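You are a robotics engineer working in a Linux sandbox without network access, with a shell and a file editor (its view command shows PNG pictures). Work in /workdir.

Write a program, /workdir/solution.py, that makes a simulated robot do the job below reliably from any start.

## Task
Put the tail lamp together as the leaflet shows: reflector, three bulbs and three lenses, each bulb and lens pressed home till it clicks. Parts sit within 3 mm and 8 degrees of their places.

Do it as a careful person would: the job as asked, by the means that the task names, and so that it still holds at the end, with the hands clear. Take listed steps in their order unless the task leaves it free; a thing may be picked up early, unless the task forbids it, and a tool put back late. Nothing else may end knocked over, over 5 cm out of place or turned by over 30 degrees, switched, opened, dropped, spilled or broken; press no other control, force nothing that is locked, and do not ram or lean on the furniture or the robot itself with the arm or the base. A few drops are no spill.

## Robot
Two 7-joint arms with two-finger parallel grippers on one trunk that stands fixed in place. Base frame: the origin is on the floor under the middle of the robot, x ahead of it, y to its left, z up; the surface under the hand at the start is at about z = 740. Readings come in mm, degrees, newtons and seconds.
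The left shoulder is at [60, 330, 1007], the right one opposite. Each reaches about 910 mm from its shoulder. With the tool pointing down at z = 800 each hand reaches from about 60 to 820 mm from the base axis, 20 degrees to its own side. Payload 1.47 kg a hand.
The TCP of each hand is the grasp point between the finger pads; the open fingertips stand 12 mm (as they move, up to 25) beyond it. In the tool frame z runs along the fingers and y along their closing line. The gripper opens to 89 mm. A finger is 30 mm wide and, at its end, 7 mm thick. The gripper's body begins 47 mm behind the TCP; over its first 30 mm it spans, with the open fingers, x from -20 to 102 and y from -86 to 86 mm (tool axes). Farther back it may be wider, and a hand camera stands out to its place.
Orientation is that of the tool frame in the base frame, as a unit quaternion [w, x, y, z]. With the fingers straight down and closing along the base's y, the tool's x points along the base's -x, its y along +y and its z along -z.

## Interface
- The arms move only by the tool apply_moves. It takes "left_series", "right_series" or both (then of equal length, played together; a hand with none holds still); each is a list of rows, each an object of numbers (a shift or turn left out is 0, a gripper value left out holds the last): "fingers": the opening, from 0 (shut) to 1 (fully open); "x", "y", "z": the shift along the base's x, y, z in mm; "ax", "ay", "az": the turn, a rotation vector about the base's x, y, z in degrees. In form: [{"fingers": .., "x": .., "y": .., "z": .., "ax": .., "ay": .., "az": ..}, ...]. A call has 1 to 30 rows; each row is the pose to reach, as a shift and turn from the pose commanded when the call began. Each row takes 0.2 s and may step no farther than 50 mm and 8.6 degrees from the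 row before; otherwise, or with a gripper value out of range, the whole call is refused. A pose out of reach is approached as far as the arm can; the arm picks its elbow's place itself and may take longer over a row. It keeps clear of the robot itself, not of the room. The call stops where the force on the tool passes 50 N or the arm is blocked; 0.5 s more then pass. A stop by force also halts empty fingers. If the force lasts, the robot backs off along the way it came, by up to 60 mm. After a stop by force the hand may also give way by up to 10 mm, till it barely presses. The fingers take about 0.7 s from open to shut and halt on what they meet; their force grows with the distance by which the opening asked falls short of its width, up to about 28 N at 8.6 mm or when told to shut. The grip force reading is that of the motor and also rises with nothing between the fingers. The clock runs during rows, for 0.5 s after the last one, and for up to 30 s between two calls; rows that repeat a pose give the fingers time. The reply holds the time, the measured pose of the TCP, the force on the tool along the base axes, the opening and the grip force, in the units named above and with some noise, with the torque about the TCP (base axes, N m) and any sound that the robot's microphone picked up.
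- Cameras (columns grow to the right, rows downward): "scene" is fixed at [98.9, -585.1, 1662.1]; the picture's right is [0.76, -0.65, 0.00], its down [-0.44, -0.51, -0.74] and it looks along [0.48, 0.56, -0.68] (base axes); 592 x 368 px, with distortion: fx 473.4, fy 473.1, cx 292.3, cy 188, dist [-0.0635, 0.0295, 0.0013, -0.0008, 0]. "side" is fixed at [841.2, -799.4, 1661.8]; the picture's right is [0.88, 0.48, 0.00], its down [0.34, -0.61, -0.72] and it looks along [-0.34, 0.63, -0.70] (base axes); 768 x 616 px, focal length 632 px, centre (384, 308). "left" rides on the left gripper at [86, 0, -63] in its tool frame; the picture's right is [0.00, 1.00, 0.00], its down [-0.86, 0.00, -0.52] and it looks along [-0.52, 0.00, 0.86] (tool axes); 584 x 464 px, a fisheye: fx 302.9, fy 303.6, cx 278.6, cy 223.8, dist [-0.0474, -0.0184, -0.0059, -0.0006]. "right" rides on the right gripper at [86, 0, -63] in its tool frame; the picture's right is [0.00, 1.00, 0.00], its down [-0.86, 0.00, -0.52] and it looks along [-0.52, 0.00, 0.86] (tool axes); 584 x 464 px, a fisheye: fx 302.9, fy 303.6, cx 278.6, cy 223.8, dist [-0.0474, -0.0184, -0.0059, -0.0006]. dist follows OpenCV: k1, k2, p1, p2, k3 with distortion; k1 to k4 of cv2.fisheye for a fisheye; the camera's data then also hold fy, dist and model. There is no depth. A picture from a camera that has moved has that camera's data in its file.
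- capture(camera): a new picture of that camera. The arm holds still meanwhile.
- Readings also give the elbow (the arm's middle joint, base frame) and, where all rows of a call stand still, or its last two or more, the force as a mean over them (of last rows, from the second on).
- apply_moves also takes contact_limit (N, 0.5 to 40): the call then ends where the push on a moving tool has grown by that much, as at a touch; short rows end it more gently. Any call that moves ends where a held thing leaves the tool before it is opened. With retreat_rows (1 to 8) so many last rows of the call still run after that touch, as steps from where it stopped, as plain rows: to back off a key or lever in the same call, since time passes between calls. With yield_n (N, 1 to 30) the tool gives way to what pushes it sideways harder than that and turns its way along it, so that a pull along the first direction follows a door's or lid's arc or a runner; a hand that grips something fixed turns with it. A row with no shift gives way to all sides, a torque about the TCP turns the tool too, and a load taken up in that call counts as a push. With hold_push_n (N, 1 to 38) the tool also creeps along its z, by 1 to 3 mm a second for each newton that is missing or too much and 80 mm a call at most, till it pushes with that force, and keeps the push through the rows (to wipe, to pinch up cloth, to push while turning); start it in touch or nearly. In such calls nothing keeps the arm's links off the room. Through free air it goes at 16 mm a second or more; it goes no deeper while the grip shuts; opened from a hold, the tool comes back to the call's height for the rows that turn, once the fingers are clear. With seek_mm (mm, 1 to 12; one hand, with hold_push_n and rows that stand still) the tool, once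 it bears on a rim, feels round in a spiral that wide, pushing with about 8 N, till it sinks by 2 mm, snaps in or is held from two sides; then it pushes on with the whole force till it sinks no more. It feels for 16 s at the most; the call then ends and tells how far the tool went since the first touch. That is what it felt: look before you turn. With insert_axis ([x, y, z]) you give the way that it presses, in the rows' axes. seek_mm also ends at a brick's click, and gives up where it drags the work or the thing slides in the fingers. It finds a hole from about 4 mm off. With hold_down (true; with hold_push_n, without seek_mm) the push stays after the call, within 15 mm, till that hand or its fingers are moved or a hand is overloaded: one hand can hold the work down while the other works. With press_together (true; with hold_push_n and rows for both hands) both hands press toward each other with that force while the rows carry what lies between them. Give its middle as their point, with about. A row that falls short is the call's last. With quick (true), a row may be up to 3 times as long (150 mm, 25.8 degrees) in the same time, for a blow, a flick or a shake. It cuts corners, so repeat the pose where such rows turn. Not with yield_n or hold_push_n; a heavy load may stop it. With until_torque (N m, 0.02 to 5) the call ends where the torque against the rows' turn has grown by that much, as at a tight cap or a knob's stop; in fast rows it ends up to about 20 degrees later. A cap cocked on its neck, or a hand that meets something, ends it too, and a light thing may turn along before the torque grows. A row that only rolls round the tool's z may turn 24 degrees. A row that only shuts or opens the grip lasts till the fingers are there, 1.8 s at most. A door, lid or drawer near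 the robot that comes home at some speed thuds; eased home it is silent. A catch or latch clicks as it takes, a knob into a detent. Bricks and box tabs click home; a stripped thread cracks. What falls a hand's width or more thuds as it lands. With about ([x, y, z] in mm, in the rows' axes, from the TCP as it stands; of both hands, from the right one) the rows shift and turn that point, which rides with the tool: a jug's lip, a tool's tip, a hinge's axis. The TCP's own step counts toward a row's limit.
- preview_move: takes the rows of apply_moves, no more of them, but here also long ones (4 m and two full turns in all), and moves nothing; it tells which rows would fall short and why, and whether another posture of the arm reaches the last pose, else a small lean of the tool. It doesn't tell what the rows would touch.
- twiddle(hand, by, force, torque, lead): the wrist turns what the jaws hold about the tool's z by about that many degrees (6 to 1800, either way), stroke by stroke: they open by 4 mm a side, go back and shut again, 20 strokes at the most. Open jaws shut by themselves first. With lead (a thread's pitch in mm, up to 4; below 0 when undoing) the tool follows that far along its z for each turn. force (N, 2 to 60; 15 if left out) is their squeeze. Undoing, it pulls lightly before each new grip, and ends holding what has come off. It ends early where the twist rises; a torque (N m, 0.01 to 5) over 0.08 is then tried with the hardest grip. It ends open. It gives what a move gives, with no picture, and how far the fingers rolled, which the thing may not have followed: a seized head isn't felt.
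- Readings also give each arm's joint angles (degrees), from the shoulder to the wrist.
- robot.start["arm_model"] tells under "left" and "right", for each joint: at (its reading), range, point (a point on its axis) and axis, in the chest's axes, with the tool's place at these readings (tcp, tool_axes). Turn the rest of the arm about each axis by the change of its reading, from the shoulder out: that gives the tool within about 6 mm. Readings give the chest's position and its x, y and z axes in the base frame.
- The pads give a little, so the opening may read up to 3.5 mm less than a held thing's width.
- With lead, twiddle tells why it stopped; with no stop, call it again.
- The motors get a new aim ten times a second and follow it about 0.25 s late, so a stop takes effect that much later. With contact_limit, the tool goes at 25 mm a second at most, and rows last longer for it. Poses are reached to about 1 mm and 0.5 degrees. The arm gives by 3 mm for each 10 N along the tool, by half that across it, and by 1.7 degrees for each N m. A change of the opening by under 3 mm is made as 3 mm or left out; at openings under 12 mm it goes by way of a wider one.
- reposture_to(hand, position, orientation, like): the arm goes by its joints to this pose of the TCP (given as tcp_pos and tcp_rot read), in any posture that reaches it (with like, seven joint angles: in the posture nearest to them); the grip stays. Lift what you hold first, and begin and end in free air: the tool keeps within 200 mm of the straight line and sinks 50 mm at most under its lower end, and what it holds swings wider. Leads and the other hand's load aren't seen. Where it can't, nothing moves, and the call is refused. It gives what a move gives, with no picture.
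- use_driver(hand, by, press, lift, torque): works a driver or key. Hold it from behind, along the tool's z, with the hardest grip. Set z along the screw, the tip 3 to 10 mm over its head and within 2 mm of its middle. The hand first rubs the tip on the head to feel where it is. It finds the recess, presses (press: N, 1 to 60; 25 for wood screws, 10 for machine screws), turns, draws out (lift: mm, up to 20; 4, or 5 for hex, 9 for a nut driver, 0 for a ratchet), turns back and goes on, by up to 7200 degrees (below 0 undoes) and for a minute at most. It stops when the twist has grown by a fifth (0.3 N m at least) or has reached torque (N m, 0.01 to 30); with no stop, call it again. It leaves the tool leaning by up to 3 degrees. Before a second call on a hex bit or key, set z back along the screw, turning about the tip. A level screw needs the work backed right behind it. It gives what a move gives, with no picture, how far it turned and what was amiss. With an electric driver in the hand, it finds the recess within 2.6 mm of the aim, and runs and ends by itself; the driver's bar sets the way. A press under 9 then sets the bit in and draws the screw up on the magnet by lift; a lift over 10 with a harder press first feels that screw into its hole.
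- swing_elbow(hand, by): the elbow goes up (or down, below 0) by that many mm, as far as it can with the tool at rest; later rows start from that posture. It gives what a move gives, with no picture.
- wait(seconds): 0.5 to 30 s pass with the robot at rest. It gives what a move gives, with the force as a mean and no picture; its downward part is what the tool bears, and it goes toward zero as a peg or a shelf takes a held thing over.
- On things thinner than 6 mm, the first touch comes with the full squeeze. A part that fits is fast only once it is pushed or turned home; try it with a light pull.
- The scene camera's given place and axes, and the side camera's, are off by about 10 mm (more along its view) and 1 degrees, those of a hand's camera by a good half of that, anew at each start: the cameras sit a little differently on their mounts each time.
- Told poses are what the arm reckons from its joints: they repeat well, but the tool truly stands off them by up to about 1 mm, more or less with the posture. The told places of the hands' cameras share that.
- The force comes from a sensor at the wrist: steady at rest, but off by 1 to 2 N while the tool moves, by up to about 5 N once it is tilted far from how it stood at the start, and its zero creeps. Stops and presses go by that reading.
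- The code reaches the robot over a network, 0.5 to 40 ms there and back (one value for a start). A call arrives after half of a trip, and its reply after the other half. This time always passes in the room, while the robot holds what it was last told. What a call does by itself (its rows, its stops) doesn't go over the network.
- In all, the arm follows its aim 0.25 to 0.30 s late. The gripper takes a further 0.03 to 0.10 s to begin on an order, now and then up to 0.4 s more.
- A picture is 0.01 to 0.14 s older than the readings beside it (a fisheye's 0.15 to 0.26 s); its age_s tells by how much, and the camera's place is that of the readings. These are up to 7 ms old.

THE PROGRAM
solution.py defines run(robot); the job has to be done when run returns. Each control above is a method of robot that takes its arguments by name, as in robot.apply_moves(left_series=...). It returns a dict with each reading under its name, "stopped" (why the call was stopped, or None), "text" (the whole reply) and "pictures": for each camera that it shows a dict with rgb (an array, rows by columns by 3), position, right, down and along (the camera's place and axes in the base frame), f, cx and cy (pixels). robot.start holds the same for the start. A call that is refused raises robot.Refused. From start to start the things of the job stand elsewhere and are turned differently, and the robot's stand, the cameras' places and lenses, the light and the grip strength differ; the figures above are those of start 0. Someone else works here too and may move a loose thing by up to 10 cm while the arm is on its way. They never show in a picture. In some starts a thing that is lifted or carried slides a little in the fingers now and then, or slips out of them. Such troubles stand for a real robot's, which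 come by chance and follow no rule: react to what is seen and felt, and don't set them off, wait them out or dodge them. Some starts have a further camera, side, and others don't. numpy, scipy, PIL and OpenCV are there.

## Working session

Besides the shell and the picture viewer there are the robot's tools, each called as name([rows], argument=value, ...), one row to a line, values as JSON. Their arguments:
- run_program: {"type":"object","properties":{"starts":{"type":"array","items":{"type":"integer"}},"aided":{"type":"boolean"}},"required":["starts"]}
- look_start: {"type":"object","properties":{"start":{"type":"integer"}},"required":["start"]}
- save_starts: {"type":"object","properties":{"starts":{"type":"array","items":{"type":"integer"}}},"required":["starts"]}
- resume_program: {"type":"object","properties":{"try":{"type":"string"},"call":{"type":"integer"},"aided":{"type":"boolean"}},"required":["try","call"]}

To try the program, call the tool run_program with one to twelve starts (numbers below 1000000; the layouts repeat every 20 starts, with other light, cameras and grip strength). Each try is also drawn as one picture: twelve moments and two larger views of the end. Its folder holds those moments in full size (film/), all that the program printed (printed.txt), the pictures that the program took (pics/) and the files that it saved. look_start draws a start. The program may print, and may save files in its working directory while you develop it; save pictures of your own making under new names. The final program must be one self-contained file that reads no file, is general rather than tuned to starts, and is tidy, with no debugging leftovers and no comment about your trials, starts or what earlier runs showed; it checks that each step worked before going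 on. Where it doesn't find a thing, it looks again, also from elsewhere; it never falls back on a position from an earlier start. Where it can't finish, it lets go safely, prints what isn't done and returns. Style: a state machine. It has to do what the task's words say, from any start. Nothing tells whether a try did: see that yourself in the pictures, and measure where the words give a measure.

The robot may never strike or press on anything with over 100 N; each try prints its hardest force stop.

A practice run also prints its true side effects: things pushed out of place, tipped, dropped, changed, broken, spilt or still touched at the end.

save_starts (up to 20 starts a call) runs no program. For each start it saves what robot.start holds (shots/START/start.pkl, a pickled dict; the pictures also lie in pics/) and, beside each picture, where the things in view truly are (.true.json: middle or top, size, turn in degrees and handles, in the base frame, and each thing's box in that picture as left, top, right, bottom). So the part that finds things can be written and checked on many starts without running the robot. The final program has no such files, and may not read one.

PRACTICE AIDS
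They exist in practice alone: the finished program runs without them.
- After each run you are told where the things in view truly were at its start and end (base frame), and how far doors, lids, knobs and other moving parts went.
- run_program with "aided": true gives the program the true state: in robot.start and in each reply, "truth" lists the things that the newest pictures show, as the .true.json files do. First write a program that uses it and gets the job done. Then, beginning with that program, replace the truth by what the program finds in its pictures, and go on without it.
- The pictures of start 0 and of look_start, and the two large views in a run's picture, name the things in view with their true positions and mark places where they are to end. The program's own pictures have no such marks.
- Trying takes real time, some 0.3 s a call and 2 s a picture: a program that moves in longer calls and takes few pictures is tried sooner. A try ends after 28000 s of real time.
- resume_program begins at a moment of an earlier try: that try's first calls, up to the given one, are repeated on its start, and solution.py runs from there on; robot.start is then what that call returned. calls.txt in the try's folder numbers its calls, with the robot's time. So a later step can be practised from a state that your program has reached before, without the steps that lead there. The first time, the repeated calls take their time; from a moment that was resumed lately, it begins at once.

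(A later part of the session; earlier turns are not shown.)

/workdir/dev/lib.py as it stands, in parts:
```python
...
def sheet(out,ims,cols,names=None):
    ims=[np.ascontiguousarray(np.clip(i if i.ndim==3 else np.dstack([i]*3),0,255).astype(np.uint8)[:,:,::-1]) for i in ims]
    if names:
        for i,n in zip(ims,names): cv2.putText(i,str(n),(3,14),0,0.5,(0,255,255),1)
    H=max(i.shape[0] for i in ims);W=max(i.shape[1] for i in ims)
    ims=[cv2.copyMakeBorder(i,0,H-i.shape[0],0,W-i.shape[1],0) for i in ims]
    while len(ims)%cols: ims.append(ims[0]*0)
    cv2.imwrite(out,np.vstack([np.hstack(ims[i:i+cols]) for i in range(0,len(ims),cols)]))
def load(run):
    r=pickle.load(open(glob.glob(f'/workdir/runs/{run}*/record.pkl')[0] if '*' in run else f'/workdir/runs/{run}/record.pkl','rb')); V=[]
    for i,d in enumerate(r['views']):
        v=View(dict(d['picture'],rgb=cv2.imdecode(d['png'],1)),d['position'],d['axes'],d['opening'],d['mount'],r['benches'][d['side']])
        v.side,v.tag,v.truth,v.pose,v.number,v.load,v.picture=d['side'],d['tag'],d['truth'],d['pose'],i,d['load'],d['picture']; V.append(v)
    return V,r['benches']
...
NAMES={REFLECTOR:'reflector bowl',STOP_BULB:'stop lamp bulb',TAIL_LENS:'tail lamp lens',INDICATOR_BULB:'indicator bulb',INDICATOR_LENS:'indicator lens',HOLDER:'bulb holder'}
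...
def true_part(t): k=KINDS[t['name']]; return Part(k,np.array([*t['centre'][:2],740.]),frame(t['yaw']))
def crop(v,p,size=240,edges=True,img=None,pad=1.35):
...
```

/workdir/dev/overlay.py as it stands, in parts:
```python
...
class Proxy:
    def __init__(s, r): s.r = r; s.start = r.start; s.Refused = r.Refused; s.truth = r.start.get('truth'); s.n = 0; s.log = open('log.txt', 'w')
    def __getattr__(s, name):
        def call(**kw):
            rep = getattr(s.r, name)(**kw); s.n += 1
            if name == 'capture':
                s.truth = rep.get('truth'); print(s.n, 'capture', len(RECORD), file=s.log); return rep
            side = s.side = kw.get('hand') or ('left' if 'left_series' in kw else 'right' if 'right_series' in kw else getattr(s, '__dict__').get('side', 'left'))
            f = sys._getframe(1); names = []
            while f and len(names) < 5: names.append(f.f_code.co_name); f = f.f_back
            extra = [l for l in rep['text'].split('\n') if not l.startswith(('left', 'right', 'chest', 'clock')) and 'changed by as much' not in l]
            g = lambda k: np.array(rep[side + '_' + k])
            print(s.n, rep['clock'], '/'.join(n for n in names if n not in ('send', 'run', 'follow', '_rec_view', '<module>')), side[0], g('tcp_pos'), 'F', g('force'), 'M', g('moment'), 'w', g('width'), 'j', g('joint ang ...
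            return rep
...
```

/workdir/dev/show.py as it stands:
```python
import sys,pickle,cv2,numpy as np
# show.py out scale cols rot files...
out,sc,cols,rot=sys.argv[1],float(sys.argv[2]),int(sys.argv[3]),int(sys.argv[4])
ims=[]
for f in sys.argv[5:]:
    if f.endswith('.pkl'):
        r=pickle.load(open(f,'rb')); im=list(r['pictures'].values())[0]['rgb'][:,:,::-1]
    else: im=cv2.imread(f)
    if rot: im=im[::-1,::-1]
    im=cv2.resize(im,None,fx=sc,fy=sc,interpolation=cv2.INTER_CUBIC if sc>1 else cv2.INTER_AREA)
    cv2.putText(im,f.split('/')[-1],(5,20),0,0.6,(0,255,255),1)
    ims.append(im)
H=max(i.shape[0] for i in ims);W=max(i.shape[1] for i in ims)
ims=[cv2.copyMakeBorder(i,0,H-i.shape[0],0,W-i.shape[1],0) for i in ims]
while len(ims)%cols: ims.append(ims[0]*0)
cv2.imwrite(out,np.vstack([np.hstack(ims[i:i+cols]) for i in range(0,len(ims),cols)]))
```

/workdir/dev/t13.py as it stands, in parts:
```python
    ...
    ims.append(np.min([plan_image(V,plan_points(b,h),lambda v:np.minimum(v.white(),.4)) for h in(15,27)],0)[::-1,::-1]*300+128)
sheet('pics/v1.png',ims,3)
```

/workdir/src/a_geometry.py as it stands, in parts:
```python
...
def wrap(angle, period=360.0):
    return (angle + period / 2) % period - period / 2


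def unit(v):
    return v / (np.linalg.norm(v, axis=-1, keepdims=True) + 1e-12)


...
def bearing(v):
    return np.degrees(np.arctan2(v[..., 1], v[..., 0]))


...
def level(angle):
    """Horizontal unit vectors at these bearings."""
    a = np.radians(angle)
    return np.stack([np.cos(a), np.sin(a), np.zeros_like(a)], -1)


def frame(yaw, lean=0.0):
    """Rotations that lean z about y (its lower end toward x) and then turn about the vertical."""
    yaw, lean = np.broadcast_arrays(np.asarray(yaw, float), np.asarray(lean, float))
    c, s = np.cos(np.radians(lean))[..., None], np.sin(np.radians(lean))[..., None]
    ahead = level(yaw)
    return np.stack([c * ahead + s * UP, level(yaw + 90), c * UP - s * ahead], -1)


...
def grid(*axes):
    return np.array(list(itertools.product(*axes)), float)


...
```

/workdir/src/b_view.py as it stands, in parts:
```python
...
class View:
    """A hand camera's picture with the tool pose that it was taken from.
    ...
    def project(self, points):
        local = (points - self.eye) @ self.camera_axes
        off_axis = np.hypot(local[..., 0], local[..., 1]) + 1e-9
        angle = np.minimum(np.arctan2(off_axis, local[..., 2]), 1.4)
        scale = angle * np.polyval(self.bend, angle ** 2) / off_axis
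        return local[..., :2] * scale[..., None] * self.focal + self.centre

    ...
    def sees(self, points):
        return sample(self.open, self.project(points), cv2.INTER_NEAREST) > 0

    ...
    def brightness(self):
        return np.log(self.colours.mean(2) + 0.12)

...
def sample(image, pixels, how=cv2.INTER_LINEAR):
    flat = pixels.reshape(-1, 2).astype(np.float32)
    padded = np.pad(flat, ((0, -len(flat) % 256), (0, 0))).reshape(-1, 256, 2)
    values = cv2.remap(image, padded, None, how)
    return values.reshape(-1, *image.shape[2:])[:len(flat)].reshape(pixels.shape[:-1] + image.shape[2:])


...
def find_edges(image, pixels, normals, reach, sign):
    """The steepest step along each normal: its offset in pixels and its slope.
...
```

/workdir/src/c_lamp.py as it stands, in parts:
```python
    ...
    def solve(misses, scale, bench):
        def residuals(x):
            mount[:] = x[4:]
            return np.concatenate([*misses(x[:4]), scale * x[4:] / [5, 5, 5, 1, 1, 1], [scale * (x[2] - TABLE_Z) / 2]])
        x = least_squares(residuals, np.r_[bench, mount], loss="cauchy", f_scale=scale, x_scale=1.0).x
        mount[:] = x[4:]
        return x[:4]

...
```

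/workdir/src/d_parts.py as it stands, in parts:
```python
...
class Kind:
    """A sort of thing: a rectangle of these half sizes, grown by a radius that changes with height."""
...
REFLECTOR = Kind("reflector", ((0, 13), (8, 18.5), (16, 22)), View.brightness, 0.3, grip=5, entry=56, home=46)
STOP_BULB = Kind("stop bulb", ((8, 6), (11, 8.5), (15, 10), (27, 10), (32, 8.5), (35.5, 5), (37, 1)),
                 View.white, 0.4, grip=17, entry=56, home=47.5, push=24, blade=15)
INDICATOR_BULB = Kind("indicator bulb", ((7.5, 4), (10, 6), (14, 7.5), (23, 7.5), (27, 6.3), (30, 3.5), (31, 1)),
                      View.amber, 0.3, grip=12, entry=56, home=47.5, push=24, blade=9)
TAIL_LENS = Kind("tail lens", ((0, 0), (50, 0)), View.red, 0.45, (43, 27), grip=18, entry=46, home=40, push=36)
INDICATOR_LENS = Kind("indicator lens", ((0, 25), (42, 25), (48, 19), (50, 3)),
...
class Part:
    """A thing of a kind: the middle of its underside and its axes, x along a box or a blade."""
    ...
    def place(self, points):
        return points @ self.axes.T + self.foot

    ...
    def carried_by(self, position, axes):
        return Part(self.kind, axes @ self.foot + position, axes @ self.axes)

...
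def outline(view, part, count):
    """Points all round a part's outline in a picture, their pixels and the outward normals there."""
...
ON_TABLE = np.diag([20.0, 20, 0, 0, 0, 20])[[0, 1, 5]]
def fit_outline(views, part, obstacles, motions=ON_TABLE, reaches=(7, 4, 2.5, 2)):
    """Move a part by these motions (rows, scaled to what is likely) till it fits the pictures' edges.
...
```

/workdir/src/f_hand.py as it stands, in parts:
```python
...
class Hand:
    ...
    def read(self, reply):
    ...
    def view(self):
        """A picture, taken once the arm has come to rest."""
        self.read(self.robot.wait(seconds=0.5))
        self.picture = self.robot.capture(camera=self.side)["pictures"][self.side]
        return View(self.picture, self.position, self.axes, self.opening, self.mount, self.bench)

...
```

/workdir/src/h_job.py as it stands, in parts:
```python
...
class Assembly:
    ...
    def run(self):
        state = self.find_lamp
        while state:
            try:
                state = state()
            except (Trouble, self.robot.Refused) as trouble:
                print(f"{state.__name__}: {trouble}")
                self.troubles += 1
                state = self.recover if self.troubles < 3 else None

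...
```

```bash
cd /workdir && for s in 0 1 2; do echo == $s; grep '#' runs/012_start$s/log.txt | grep -v twist| cut -c5-; done
```

```text
== 0
 sight reflector [-0.91 -0.12  0.  ] 0.0 0.97
 sight reflector [1.09 0.29 0.  ] 0.0 0.66
 touch (0, 0) 8.2 [1.01 0.17 8.2 ]
 leaned 0.3
 pressed reflector False [-0.9  0.5  4. ] 0.3 [1.39 0.36 0.3 ]
 check [-0.41  0.22  0.  ] 0.95
 sight stop bulb [-0.25 -0.35  0.03] 0.0 0.95
 sight stop bulb [1.22 0.83 0.  ] 0.0 0.62
 touch (0, 0) 4.2 [0.51 0.24 4.2 ]
 pressed stop bulb True [-0.9 -0.7 16.1] -0.67 [ 1.05  0.72 -0.67]
 check [-0.31  0.03  0.  ] 0.8
 sight indicator bulb [-1.35  1.1   0.  ] 0.0 0.8
 sight indicator bulb [0.31 0.34 0.  ] 0.0 0.78
 touch (0, 0) 8.0 [-0.15 -0.07  8.  ]
 leaned 8.1
 touch (1.5, 0) 8.0 [ 1.61 -0.24  8.  ]
 leaned 8.0
 touch (-1.5, 0) 7.9 [-1.04 -0.49  7.9 ]
 leaned 7.9
 touch (0, 1.5) 0.9 [0.2  1.67 0.9 ]
 pressed indicator bulb True [-1.7  0.9 16.5] -0.8 [ 0.73  1.57 -0.8 ]
 check [0.34 0.12 0.  ] 0.97
 sight indicator bulb [0.45 0.8  0.03] 0.0 0.84
 sight indicator bulb [-0.71 -0.2   0.  ] 0.0 0.7
 touch (0, 0) 0.4 [0.05 0.53 0.4 ]
 pressed indicator bulb True [-2.5 -1.6 15.9] -0.69 [ 0.66  0.38 -0.69]
 check [ 0.28 -0.45  0.  ] 0.95
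 sight tail lens [-0.21  0.42  0.  ] -0.18 0.83
 sight tail lens [ 0.18 -0.11  0.  ] 0.08 0.57
 touch (0, 0) 1.4 [0.33 0.37 1.4 ]
 pressed tail lens True [ 1.   0.3 19.7] -0.2 [ 0.65  0.14 -0.2 ]
 check [-0.01 -0.03  0.  ] 0.86
 sight indicator lens [-0.12  0.55  0.03] 0.0 0.88
 sight indicator lens [-0.17  0.09  0.  ] 0.0 0.53
 touch (0, 0) 1.4 [ 0.18 -0.46  1.4 ]
 pressed indicator lens True [ 0.2  0.2 16.5] 0.0 [0.6  0.04 0.  ]
 check [ 0.32 -0.08  0.  ] 0.89
 sight indicator lens [-0.05  1.2   0.03] 0.0 0.8
 sight indicator lens [0.14 0.5  0.  ] 0.0 0.68
 touch (0, 0) 1.41 [0.29 0.67 1.41]
 pressed indicator lens True [-0.7  0.3 19.8] -0.1 [ 0.95  1.14 -0.1 ]
 check [-0.1  0.6  0. ] 0.84
== 1
 sight reflector [-0.15  0.26  0.  ] 0.0 0.97
 sight reflector [-0.06  0.14  0.  ] 0.0 0.67
 touch (0, 0) 0.0 [ 0.71 -0.3   0.  ]
 pressed reflector False [-2.2  1.4  4.5] 0.0 [ 0.81 -0.3   0.  ]
 check [ 0.46 -0.18  0.  ] 1.0
 sight stop bulb [-0.33 -0.01 -0.3 ] 0.0 0.98
 sight stop bulb [ 1.39 -0.02  0.  ] 0.0 0.62
 touch (0, 0) 0.4 [0.73 0.27 0.4 ]
 pressed stop bulb True [-0.4 -0.4 14.2] -0.78 [ 0.87 -0.06 -0.78]
 check [-0.53  0.38  0.  ] 0.86
 sight indicator bulb [-1.35 -0.04 -0.3 ] 0.0 0.88
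 sight indicator bulb [0.23 0.04 0.  ] 0.0 0.81
 touch (0, 0) 0.9 [-0.09  0.68  0.9 ]
 pressed indicator bulb True [-0.8 -0.1 15.7] -0.4 [ 0.21  0.63 -0.4 ]
 check [ 0.7 -0.   0. ] 0.94
 sight indicator bulb [-1.07  1.48  0.  ] 0.0 0.97
 sight indicator bulb [-0.19 -0.1   0.  ] 0.0 0.75
 touch (0, 0) 0.61 [-0.1   0.23  0.61]
 pressed indicator bulb True [-1.6  0.5 13.6] -0.49 [ 0.31  0.65 -0.49]
 check [0.14 0.51 0.  ] 0.98
 sight tail lens [-0.29  0.27  0.  ] 0.29 0.83
 sight tail lens [-0.37 -0.15  0.  ] 0.14 0.56
 touch (0, 0) 7.8 [0.04 0.35 7.8 ]
 leaned 7.6
 touch (1.5, 0) 7.6 [ 0.53 -1.13  7.6 ]
 leaned 7.5
 touch (-1.5, 0) 9.21 [-0.77 -1.97  9.21]
 leaned 9.22
 touch (0, 1.5) 9.6 [0.09 2.69 9.6 ]
 leaned 9.41
 touch (0, -1.5) 7.2 [-0.53 -0.86  7.2 ]
 leaned 7.1
 touch (3, 0) 7.62 [-0.04 -2.3   7.62]
 leaned 6.11
 touch (-3, 0) 10.4 [-2.92  0.3  10.4 ]
 leaned 10.4
 touch (0, 3) 10.4 [ 0.38  4.08 10.4 ]
 leaned 10.1
 touch (0, -3) 9.3 [-0.16 -2.86  9.3 ]
 leaned 9.1
== 2
 sight reflector [ 0.14 -0.04  0.  ] 0.0 0.72
 sight reflector [ 0.01 -0.23  0.  ] 0.0 0.59
 touch (0, 0) 0.2 [ 0.2  -0.01  0.2 ]
 pressed reflector False [-0.4  0.   3.4] 0.1 [ 0.6  -0.21  0.1 ]
 check [ 0.44 -0.8   0.  ] 0.94
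 sight stop bulb [-0.74  0.08  0.94] 0.0 0.95
 sight stop bulb [ 1.12 -0.86  0.  ] 0.0 0.69
 touch (0, 0) 1.1 [0.08 0.27 1.1 ]
 pressed stop bulb True [-1.7 -0.5 15.5] -0.07 [ 0.55  0.99 -0.07]
 check [ 0.21 -0.3   0.  ] 0.8
 sight indicator bulb [-0.64  1.04  0.94] 0.0 0.84
 sight indicator bulb [ 1.25 -0.93  0.  ] 0.0 0.72
 touch (0, 0) 0.5 [0.4  0.38 0.5 ]
 pressed indicator bulb True [-2.1 -0.7 15.9] -0.69 [ 0.67  0.62 -0.69]
 check [-0.06 -0.62  0.  ] 0.83
 sight indicator bulb [3.61 0.34 0.  ] 0.0 0.81
 sight indicator bulb [-0.29 -0.26  0.  ] 0.0 0.61
 touch (0, 0) 8.4 [ 0.06 -0.12  8.4 ]
 leaned 8.4
 touch (1.5, 0) 8.1 [ 1.5  -0.22  8.1 ]
 leaned 8.3
 touch (-1.5, 0) 8.2 [-0.61  0.22  8.2 ]
 leaned 8.2
 touch (0, 1.5) 3.4 [0.82 2.23 3.4 ]
 pressed indicator bulb True [-1.   1.6 16.4] -0.79 [ 1.87  2.45 -0.79]
 check [ 0.15 -0.23  0.  ] 0.97
 sight tail lens [0.27 0.06 0.  ] 0.2 0.83
 sight tail lens [-0.15 -0.04  0.  ] 0.08 0.47
 touch (0, 0) 6.6 [0.17 0.21 6.6 ]
 leaned 6.5
 touch (1.5, 0) 9.9 [1.73 0.11 9.9 ]
 leaned 6.3
 touch (-1.5, 0) 9.9 [-1.11 -0.37  9.9 ]
 leaned 10.0
 touch (0, 1.5) 9.9 [-0.02  1.61  9.9 ]
 leaned 9.7
 touch (0, -1.5) 7.7 [ 0.03 -0.75  7.7 ]
 leaned 5.4
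 pressed tail lens True [ 2.5 -1.1 21.1] 2.61 [ 0.2  -2.08  2.61]
 check [-0.03  0.08  0.  ] 0.86
 sight indicator lens [ 1.61 -0.27  0.  ] 0.0 0.7
 sight indicator lens [-0.27  0.25  0.  ] 0.0 0.62
 touch (0, 0) 1.1 [0.75 0.49 1.1 ]
 pressed indicator lens True [-1.6  0.4 19.4] -0.4 [ 1.42 -0.07 -0.4 ]
 check [ 0.67 -0.07  0.  ] 0.62
 sight indicator lens [-0.88  0.48  0.94] 0.0 0.86
 sight indicator lens [-0.27 -0.31  0.  ] 0.0 0.53
 touch (0, 0) 1.4 [-0.04  0.07  1.4 ]
 pressed indicator lens True [-2.  -0.7 18.3] -0.09 [-0.27  0.24 -0.09]
 check [-0.25 -0.12  0.  ] 0.83
```

```bash
cd /workdir && python3 - <<'E'
p='/workdir/dev/overlay.py'; s=open(p).read()
s=s.replace("            rep = getattr(s.r, name)(**kw); s.n += 1\n","            if s.n > 1000 or time.time() - s.t0 > 1700: raise SystemError('development cap')\n            rep = getattr(s.r, name)(**kw); s.n += 1\n")
s=s.replace("s.n = 0;","s.n = 0; s.t0 = time.time();")
open(p,'w').write(s)
p='/workdir/src/h_job.py'; s=open(p).read()
s=s.replace("        while state:\n            try:","        for _ in range(150):\n            if state is None:\n                break\n            try:")
open(p,'w').write(s)
E
ls runs/012_start4 ; ls runs/012_start4/pics | sed -n '1,6p;56,90p' | tr '\n' ' '; grep -n capture runs/012_start4/log.txt | sed -n 18,44p | tr '\n' ' '
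```

```text
calls.txt
film
film.png
log.txt
pics
printed.txt
solution.py
000_left.json 000_left.png 000_right.json 000_right.png 000_scene.json 000_scene.png 099_left.png 10003_right.json 10003_right.png 10008_left.json 10008_left.png 1000_right.json 1000_right.png 10013_left.json 10013_left.png 10017_left.json 10017_left.png 10020_left.json 10020_left.png 10023_left.json 10023_left.png 10026_left.json 10026_left.png 10029_left.json 10029_left.png 10032_left.json 10032_left.png 10036_right.json 10036_right.png 10039_right.json 10039_right.png 1003_right.json 1003_right.png 10042_right.json 10042_right.png 10046_right.json 10046_right.png 10051_right.json 10051_right.png 10056_right.json 10056_right.png 58:58 capture 17 61:61 capture 18 65:65 capture 19 71:70 capture 20 76:74 capture 21 79:77 capture 22 82:80 capture 23 85:83 capture 24 88:86 capture 25 91:89 capture 26 95:93 capture 27 98:96 capture 28 101:99 capture 29 105:103 capture 30 111:108 capture 31 117:113 capture 32 123:119 capture 33 136:130 capture 34 142:135 capture 35 147:140 capture 36 151:144 capture 37 156:149 capture 38 161:154 capture 39 167:159 capture 40 172:163 capture 41 175:166 capture 42 178:169 capture 43 
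```

```bash
cd /workdir && P=runs/012_start4/pics; python3 dev/show.py pics/v1.png 0.8 3 0 $P/065_left.png $P/070_left.png $P/108_left.png $(ls $P/154_* $P/159_* $P/149_* | grep png) && mkdir -p keep && cp $P/0[0-9][0-9]_* $P/1[0-9][0-9]_* keep/ && head -300 runs/012_start4/log.txt > keep/log.txt && rm -rf runs/012_start4/pics runs/012_start4/log.txt; df -h /workdir | tail -1
```

```text
/dev/vda        252G  3.7G   78G   5% /ls: cannot access 'runs/012_start4/pics/154_*': No such file or directory
ls: cannot access 'runs/012_start4/pics/159_*': No such file or directory
ls: cannot access 'runs/012_start4/pics/149_*': No such file or directory
[ WARN:0@0.015] global loadsave.cpp:275 findDecoder imread_('runs/012_start4/pics/065_left.png'): can't open/read file: check file path/integrity
Traceback (most recent call last):
  File "/workdir/dev/show.py", line 10, in <module>
    im=cv2.resize(im,None,fx=sc,fy=sc,interpolation=cv2.INTER_CUBIC if sc>1 else cv2.INTER_AREA)
cv2.error: OpenCV(4.12.0) /io/opencv/modules/imgproc/src/resize.cpp:4208: error: (-215:Assertion failed) !ssize.empty() in function 'resize'
```

View /workdir/pics/v1.png

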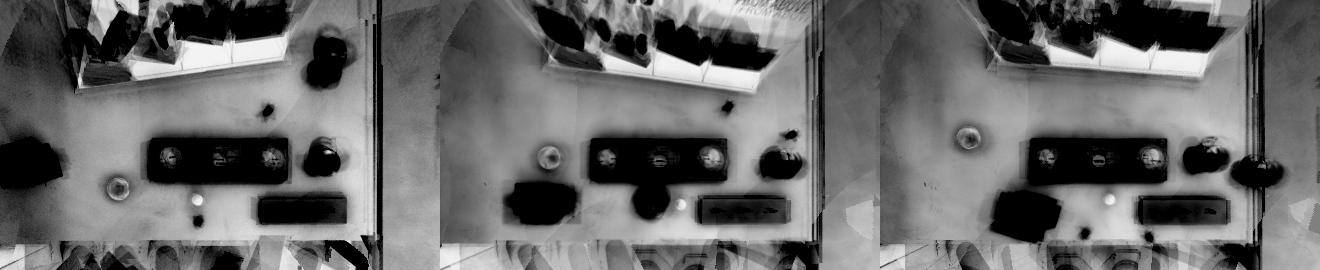

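```bash
cd /workdir && P=runs/012_start4/pics; ls $P | grep png | sort -n | head -60 | tr '\n' ' '; ls $P | wc -l; ls runs/012_start0/pics | grep png | sort -n| head -70 | tr '\n' ' '
```

```text
000_left.png 000_right.png 000_scene.png 000_side.png 003_left.png 008_left.png 012_left.png 015_left.png 019_left.png 022_left.png 026_left.png 031_right.png 034_right.png 038_right.png 041_right.png 045_right.png 048_right.png 054_left.png 058_left.png 061_left.png 067_right.png 071_right.png 075_right.png 081_left.png 087_left.png 092_left.png 095_left.png 099_left.png 103_left.png 106_left.png 110_left.png 115_right.png 118_right.png 122_right.png 127_left.png 132_left.png 138_left.png 145_left.png 157_left.png 163_right.png 168_right.png 173_right.png 178_right.png 184_left.png 189_left.png 194_left.png 197_left.png 200_left.png 204_left.png 207_left.png 210_left.png 215_right.png 218_right.png 221_right.png 226_right.png 231_right.png 236_right.png 242_right.png 247_left.png 252_left.png 9376
000_left.png 000_right.png 000_scene.png 000_side.png 003_left.png 008_right.png 012_right.png 015_right.png 019_right.png 022_right.png 026_right.png 031_left.png 035_left.png 038_left.png 042_left.png 045_left.png 049_left.png 053_left.png 057_left.png 061_left.png 066_right.png 070_right.png 074_right.png 080_left.png 086_left.png 092_left.png 099_left.png 116_left.png 122_right.png 128_right.png 134_right.png 139_right.png 144_right.png 150_right.png 155_right.png 162_right.png 183_right.png 189_left.png 194_left.png 200_left.png 205_left.png 209_left.png 215_left.png 220_left.png 227_left.png 303_left.png 308_right.png 313_right.png 319_right.png 324_right.png 329_right.png 334_right.png 339_right.png 345_right.png 362_right.png 367_left.png 372_left.png 375_left.png 381_left.png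 399_left.png 404_right.png 409_right.png 414_right.png 420_right.png 439_right.png 444_right.png 450_right.png 453_right.png 459_right.png 480_right.png 
```

```bash
cd /workdir && P=runs/012_start4/pics; python3 dev/show.py pics/v1.png 0.8 3 0 $P/087_left.png $P/092_left.png $P/132_left.png $P/173_right.png $P/178_right.png $P/189_left.png && mkdir -p keep && cp $P/0[0-9][0-9]_* $P/[12][0-9][0-9]_* keep/ && head -300 runs/012_start4/log.txt > keep/log.txt && rm -rf runs/012_start4/pics runs/012_start4/log.txt
```

```text
(no output)
```

View /workdir/pics/v1.png

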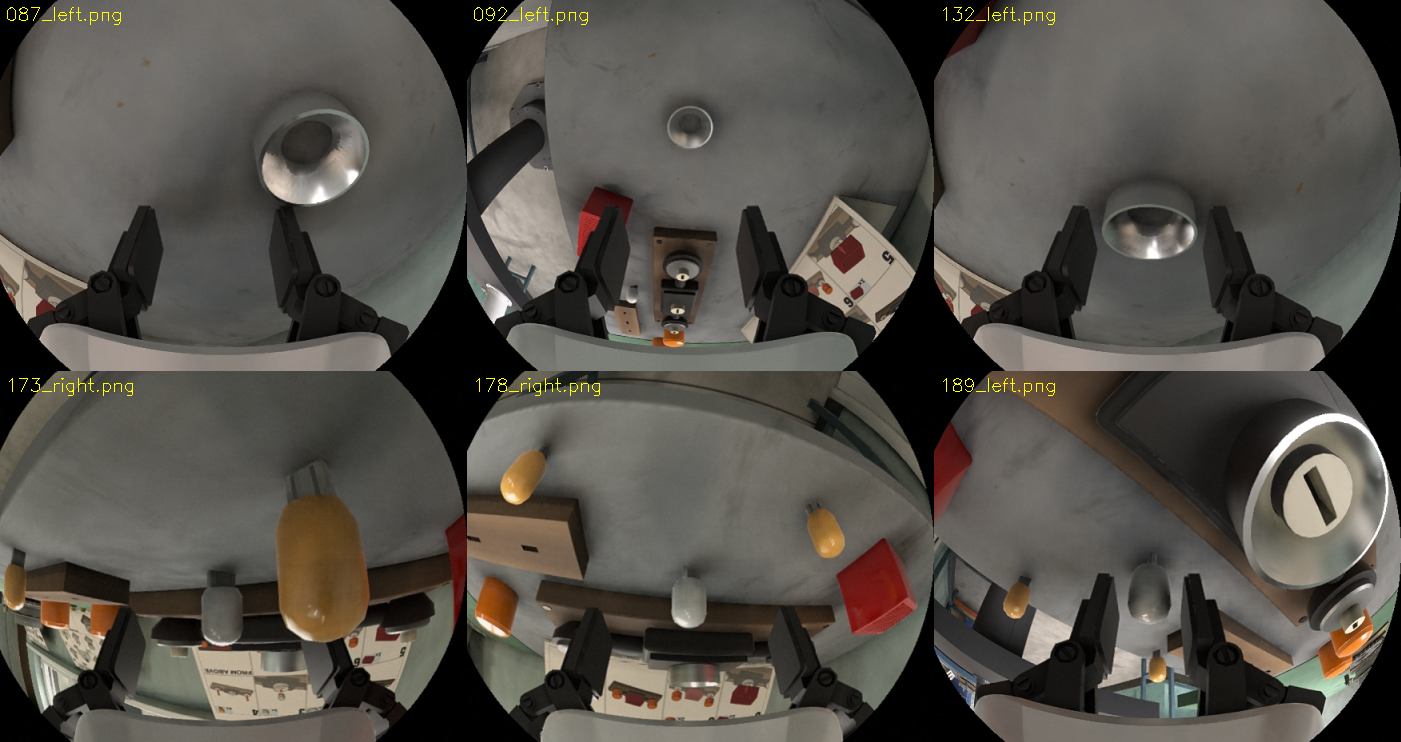

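```bash
cd /workdir && cat > dev/t15.py <<'E'
from lib import *
def near(v,name):
    T=[t for t in v.truth or [] if t['name']==name]
    return min(T,key=lambda t:np.linalg.norm(v.position-t['centre'])) if T else None
ims=[];names=[]
for run in ('012_start0','012_start1','012_start2'):
    V,B=load(run)
    for i,v in enumerate(V):
        if 'inspect' in v.tag:
            j=next(w for w in V[i:] if w.load)
            k=STOP_BULB if j.load[0]=='stop bulb' else INDICATOR_BULB
            foot=j.axes@j.load[1]+j.position
            t=min([t for w in V[:i+1] for t in w.truth or [] if t['name']==NAMES[k]],key=lambda t:np.linalg.norm(foot-t['centre']))
            p=true_part(t); d=v.eye-p.foot
            ims.append(crop(v,Part(k,p.foot,p.axes),190,edges=False,pad=1.6)[::-1,::-1]); names.append('%d e%.0f d%.0f a%.0f'%(i,np.degrees(np.arctan2(d[2]-4,np.hypot(*d[:2]))),np.linalg.norm(d),wrap(t['yaw']-bearing(d),180)))
sheet('pics/v1.png',ims,8,names)
E
cd dev && sed -i "s#'pics/v1.png'#'/workdir/pics/v1.png'#" t15.py && python3 t15.py
```

```text
(no output)
```

View /workdir/pics/v1.png

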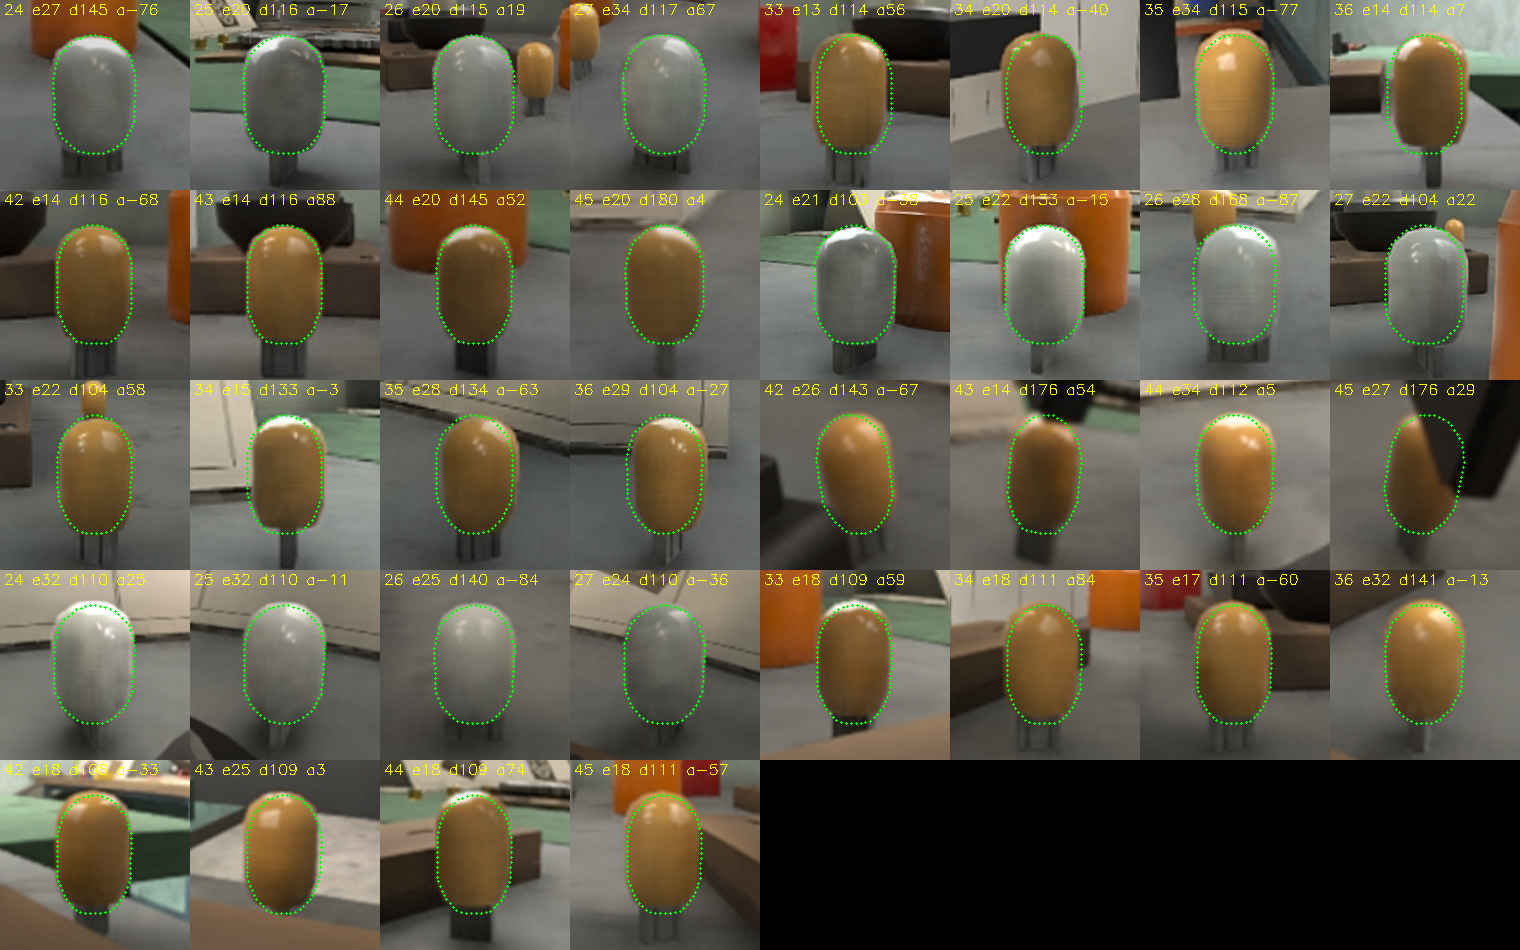

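```bash
cd /workdir/dev && cat >> lib.py <<'E'
OUT='/workdir/pics/v1.png'
def inspections(runs):
    """(run, kind, true part, views) for each inspection."""
    R=[]
    for run in runs:
        V,B=load(run); group=[]
        for i,v in enumerate(V):
            if 'inspect' in v.tag: group.append(v); continue
            if group:
                T=[t for w in V[i-len(group):i+1] for t in w.truth or [] if t['name'] in('stop lamp bulb','indicator bulb') and t['centre'][2]<770]
                if T and 'approach' in v.tag:
                    t=min(T,key=lambda t:np.linalg.norm(v.position[:2]-t['centre'][:2])); p=true_part(t); p.foot[2]=group[0].bench[2]
                    R.append((run,p.kind,p,group))
                group=[]
    return R
E
cat > t16.py <<'E'
from lib import *
ims=[];names=[]
for run,k,p,views in inspections(['012_start0','012_start1','012_start2']):
    for v in views:
        d=v.eye-p.foot; side=level(bearing(d)+90); upv=unit(np.cross(d,side))
        u,w=np.meshgrid(np.arange(-12,12,.13),np.arange(14,-6,-.13))
        im=sample(v.rgb.astype(np.float32),v.project(p.foot+u[...,None]*side+w[...,None]*upv),cv2.INTER_CUBIC)
        lo,hi=np.percentile(im[50:],[0.5,99.5]); ims.append((im-lo)/(hi-lo)*220+15)
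        names.append('e%.0f d%.0f a%.0f c%.0f'%(np.degrees(np.arctan2(d[2]-4,np.hypot(*d[:2]))),np.linalg.norm(d),wrap(p.yaw-bearing(d),180),hi-lo))
sheet(OUT,ims,8,names)
E
python3 t16.py
```

```text
(no output)
```

View /workdir/pics/v1.png

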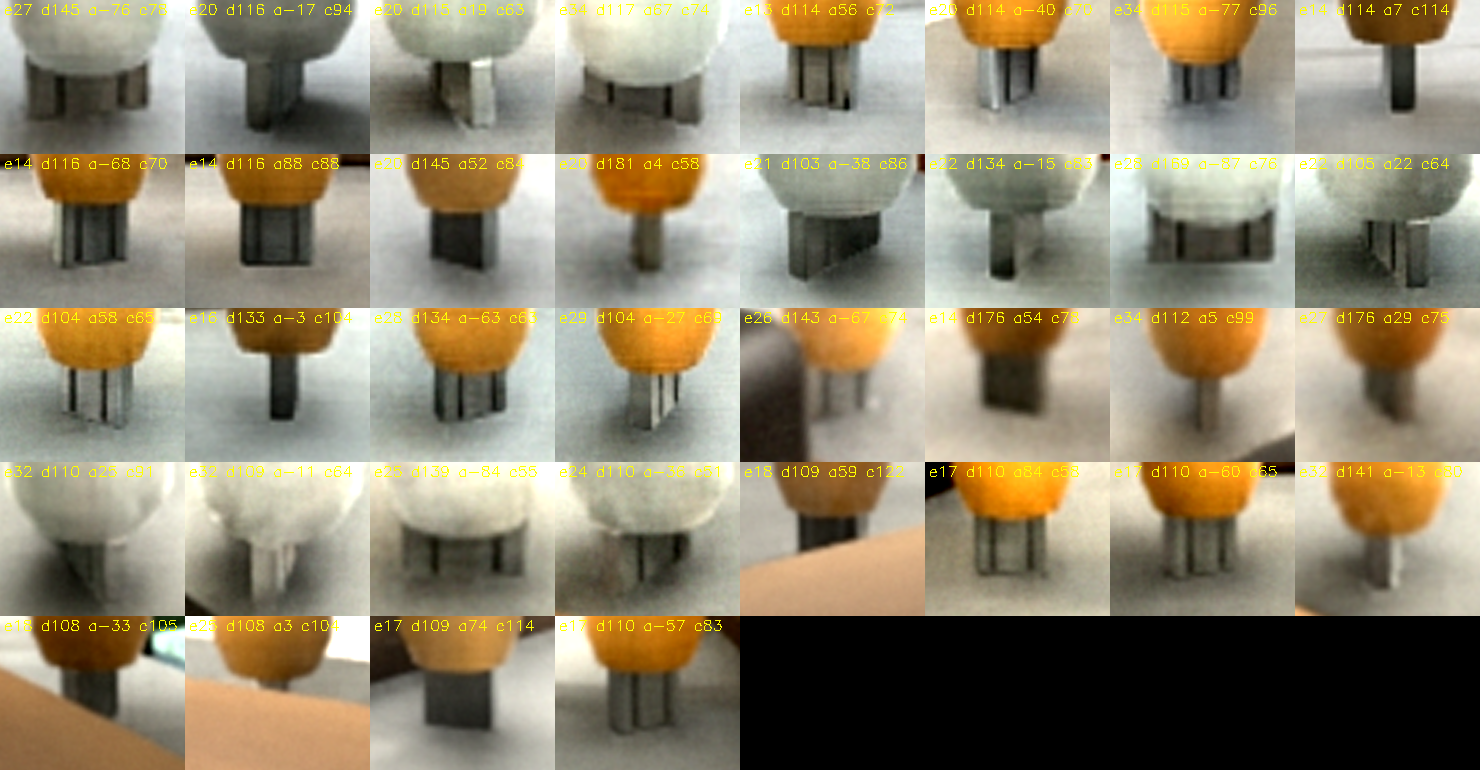

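```bash
cd /workdir && cat > src/e_blade.py <<'E'
# ---------------------------------------------------------------- a bulb's blade

BLADE_THICKNESS, WIRE_PLACE, WIRE_WIDTH = 3.0, 0.28, 0.6
BLADE_YAWS = np.arange(0, 180, 1.5)
BLUR, GRAIN = 0.75, 0.15


def blade_faces(eye, rays, bulb):
    """Which of these rays meet the blade's broad face, its narrow face, and a wire."""
    half = np.array([bulb.kind.blade / 2, BLADE_THICKNESS / 2, 6])
    eye, rays = (eye - bulb.foot) @ bulb.axes - [0, 0, 6], rays @ bulb.axes + 1e-9
    near, far = (-np.sign(rays) * half - eye) / rays, (np.sign(rays) * half - eye) / rays
    hit = near.max(-1) < far.min(-1)
    broad = hit & (near.argmax(-1) == 1)
    along = eye[0] + near[..., 1] * rays[..., 0]
    wire = broad & (np.abs(np.abs(along) - WIRE_PLACE * bulb.kind.blade) < WIRE_WIDTH / 2)
    return np.dstack([broad, hit & ~broad, wire]).astype(np.float32)


def blade_evidence(view, bulb):
    """For each yaw of the blade, how much of the picture under the glass its faces explain."""
    toward = view.eye - bulb.foot
    aside = level(bearing(toward) + 90)
    upward = unit(np.cross(toward, aside))
    reach = bulb.kind.blade / 2 + 3.5
    u, w = np.meshgrid(np.arange(-reach, reach, GRAIN), np.arange(-reach * unit(toward)[2] - 1, 9, GRAIN))
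    plane = bulb.foot + u[..., None] * aside + w[..., None] * upward
    glass = np.zeros(view.open.shape, np.uint8)
    cv2.fillConvexPoly(glass, outline(view, bulb, 48)[1].round().astype(np.int32), 1)
    free = sample(view.open * (1 - cv2.dilate(glass, np.ones((7, 7), np.uint8))), view.project(plane), cv2.INTER_NEAREST) > 0
    free[1::2] = free[:, 1::2] = False
    if free.sum() < 300:
        return 0 * BLADE_YAWS
    shifts = grid(*[np.arange(-1, 1.01, 0.25)] * 2) @ [aside, upward]
    seen = sample(view.brightness(), view.project(plane[free][:, None] + shifts), cv2.INTER_CUBIC)
    u, w = u[free] / reach, w[free] / reach
    ground = np.linalg.qr(np.transpose([u ** i * w ** j for i in range(5) for j in range(5 - i)]))[0]
    seen -= ground @ (ground.T @ seen)
    blur = BLUR * np.linalg.norm(toward) / view.focal[0] / GRAIN
    shares = []
    for yaw in BLADE_YAWS:
        faces = cv2.GaussianBlur(blade_faces(view.eye, plane - view.eye, Part(bulb.kind, bulb.foot, frame(yaw))), (0, 0), blur)[free]
        faces = np.c_[faces, faces[:, :2] * w[:, None]]
        faces -= ground @ (ground.T @ faces)
        overlap = faces.T @ seen
        explained = (overlap * np.linalg.solve(faces.T @ faces + 0.1 * np.eye(5), overlap)).sum(0)
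        shares.append(np.max(explained / (seen ** 2).sum(0)))
    return -np.log(1 - np.array(shares))
E
cd dev && cat > t17.py <<'E'
from lib import *
import lib
I=inspections(sys.argv[1:] or ['012_start0','012_start1','012_start2'])
rows=[]
for run,k,p,views in I:
    t=time.time()
    q,share=fit_outline(views,p,[],ON_TABLE[:2])
    E=np.array([blade_evidence(v,q) for v in views]); S=E.sum(0); best=BLADE_YAWS[S.argmax()]
    far=np.abs(wrap(BLADE_YAWS-best,180))>12
    print(run,k.name[:4],(q.foot-p.foot)[:2],'%.2f'%share,'err %.1f margin %.2f'%(wrap(best-p.yaw,180),S.max()-S[far].max()),'per view',wrap(BLADE_YAWS[E.argmax(1)]-p.yaw,180),E.max(1),'%.1fs'%(time.time()-t))
E
python3 t17.py
```

```text
012_start0 stop [-0.47 -0.05] 0.42 err 2.0 margin 1.12 per view [ 2. -1.  2. -7.] [1.06 0.65 1.07 1.01] 1.7s
012_start0 indi [-1.56  0.11] 0.62 err 2.0 margin 1.88 per view [-8.5  5.   5.   0.5] [1.21 1.62 1.66 3.21] 1.0s
012_start0 indi [-0.02  0.13] 0.69 err 0.5 margin 1.59 per view [ 3.5  2.  -2.5 -1. ] [1.49 1.79 2.24 1.93] 0.9s
012_start1 stop [ 0.41 -1.51] 0.56 err -2.0 margin 1.63 per view [-2. -8.  4. -2.] [0.95 1.63 1.29 0.6 ] 1.5s
012_start1 indi [ 0.3  -1.13] 0.72 err -0.5 margin 2.84 per view [-8.  -0.5  1.   1. ] [1.48 3.14 1.53 1.16] 1.2s
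012_start1 indi [ 0.42 -0.73] 0.76 err 0.0 margin 1.18 per view [25.5  0.   4.5 -1.5] [0.7  2.58 0.85 2.  ] 1.2s
012_start2 stop [ 0.33 -0.18] 0.42 err 0.5 margin 0.77 per view [-44.5  -5.5   8.   57.5] [0.82 1.23 0.95 0.8 ] 1.9s
012_start2 indi [-0.25 -0.  ] 0.70 err 0.0 margin 1.05 per view [87.  21.   3.  -7.5] [0.85 1.43 1.18 1.43] 0.9s
012_start2 indi [-0.11 -0.65] 0.61 err 1.5 margin 1.23 per view [  3.  -13.5   0.    4.5] [1.32 0.27 1.86 1.1 ] 0.9s
```

```bash
cd /workdir/dev && cat > t18.py <<'E'
from lib import *
I=inspections(['012_start0','012_start1','012_start2'])
def sd(poly,q):
    a=poly; b=np.roll(poly,-1,0); d=b-a
    t=np.clip(((q[:,None]-a)*d).sum(-1)/((d*d).sum(-1)+1e-9),0,1); e=q[:,None]-a-t[...,None]*d
    dist=np.linalg.norm(e,axis=-1); j=dist.argmin(1); i=np.arange(len(q))
    return dist[i,j]*np.sign(e[i,j,0]*d[j,1]-e[i,j,1]*d[j,0])
for K,x0 in((INDICATOR_BULB,[8,5,15,7.5,24.5,31,2]),(STOP_BULB,[8,7,15,10,28,37,2])):
    def prof(x):
        z0,r0,z1,R,z2,top,pw=x; a=np.radians([0,18,36,54,72,86])
        return [(z0,r0),((z0+z1)/2,r0+(R-r0)*(1-0.5**pw)),(z1,R)]+[(z2+(top-z2)*np.sin(t),R*np.cos(t)) for t in a]
    x=np.array(x0,float); G=[(p,views) for run,k,p,views in I if k is K]; sh=np.zeros((sum(len(v) for _,v in G),2))
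    for it,reach in enumerate((4,2.5,1.5,1.5)):
        k=replace(K,profile=prof(x)); D=[]; n=0
        for p,views in G:
            for v in views:
                pts,px,nr=outline(v,Part(k,p.foot,p.axes),80); px=px+sh[n]
                off,sl=find_edges(v.colours,px,nr,reach,0); ok=(sl>0.05)&v.sees(pts)
                D.append((v,p,(px+off[:,None]*nr)[ok],nr[ok])); n+=1
        def res(x,upd=False):
            k=replace(K,profile=prof(x)); out=[]
            for n,(v,p,q,nr) in enumerate(D):
                px=v.project(p.place(k.surface)); h=px[cv2.convexHull(px.astype(np.float32),returnPoints=False)[:,0]]
                r=sd(h+sh[n],q)
                if upd:
                    w=1/(1+(r/.7)**2); sh[n]+=np.linalg.solve(nr.T*w@nr+np.eye(2)*.5,nr.T*w@r)
                out.append(r)
            return np.concatenate(out)
        for _ in range(3): res(x,True)
        o=least_squares(res,x,loss='cauchy',f_scale=.5,diff_step=1e-3); x=o.x
        print(K.name,x,'mean shift',sh.mean(0),'sd',sh.std(0),'mad',np.median(np.abs(o.fun)).round(2))
    print(np.array(prof(x)).round(1).tolist())
E
python3 t18.py
```

```text
indicator bulb [ 8.57  5.61 16.37  7.38 24.9  30.91  2.87] mean shift [0.1  0.79] sd [1.41 0.85] mad 0.4
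indicator bulb [ 8.61  5.64 15.84  7.36 24.93 30.9   2.66] mean shift [0.07 0.89] sd [1.66 1.07] mad 0.34
indicator bulb [ 8.61  5.63 15.76  7.34 24.96 30.9   2.63] mean shift [0.04 0.92] sd [1.75 1.08] mad 0.31
indicator bulb [ 8.61  5.63 15.76  7.33 24.97 30.9   2.67] mean shift [0.03 0.93] sd [1.79 1.08] mad 0.31
[[8.6, 5.6], [12.2, 7.1], [15.8, 7.3], [25.0, 7.3], [26.8, 7.0], [28.5, 5.9], [29.8, 4.3], [30.6, 2.3], [30.9, 0.5]]
stop bulb [ 8.63  7.87 16.71  9.99 28.44 36.88  2.44] mean shift [-0.33  0.56] sd [1.17 0.69] mad 0.36
stop bulb [ 8.63  7.87 16.26  9.99 28.52 36.87  2.36] mean shift [-0.37  0.57] sd [1.29 0.73] mad 0.35
stop bulb [ 8.62  7.86 16.31  9.99 28.49 36.87  2.54] mean shift [-0.4   0.59] sd [1.31 0.72] mad 0.33
stop bulb [ 8.61  7.84 16.22  9.99 28.49 36.87  2.64] mean shift [-0.41  0.59] sd [1.31 0.72] mad 0.32
[[8.6, 7.8], [12.4, 9.6], [16.2, 10.0], [28.5, 10.0], [31.1, 9.5], [33.4, 8.1], [35.3, 5.9], [36.5, 3.1], [36.9, 0.7]]
```

```bash
cd /workdir && python3 - <<'E'
p='src/d_parts.py'; s=open(p).read()
a=s.index('STOP_BULB = Kind'); b=s.index('TAIL_LENS = Kind')
s=s[:a]+'''STOP_BULB = Kind("stop bulb", ((9, 7.8), (12.5, 9.6), (16, 10), (28.5, 10), (31.2, 9.5), (33.5, 8.1), (35.4, 5.9), (37, 1.5)),
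                 View.white, 0.4, grip=17, entry=56, home=47, push=24, blade=15)
INDICATOR_BULB = Kind("indicator bulb", ((9, 5.6), (12.3, 7.1), (16, 7.4), (25, 7.4), (27, 7), (28.7, 5.9), (30, 4.3), (31, 1.2)),
                      View.amber, 0.3, grip=12, entry=56, home=47, push=24, blade=9)
'''+s[b:]
open(p,'w').write(s)
E
cd dev && cat > t19.py <<'E'
from lib import *
ims=[];names=[]
for run in sys.argv[2:]:
    V,B=load(run)
    for i,v in enumerate(V):
        if v.tag.startswith('grip') and sys.argv[1] in v.load[0]:
            k=[k for k in NAMES if k.name==v.load[0]][0]; foot=v.axes@v.load[1]+v.position
            t=min([t for w in V[:i+1] for t in w.truth or [] if t['name']==NAMES[k]][::-1],key=lambda t:np.linalg.norm(foot-t['centre']))
            p=true_part(t); p.foot[2]=v.bench[2]
            held=Part(k,*v.load[1:])
            for w,q in((V[i-2],p),(V[i-1],p),(v,held.carried_by(v.position,v.axes)),(V[i+1],held.carried_by(V[i+1].position,V[i+1].axes))):
                w.rgb=np.clip(w.colours*110,0,255).astype(np.uint8)
                ims.append(crop(w,q,190,edges=False,pad=1.6)[::-1,::-1]); names.append('%d p%.0f'%(w.number,w.pose[4]))
sheet(OUT,ims,8,names)
E
python3 t19.py bulb 012_start0 012_start1 012_start2
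```

```text
(no output)
```

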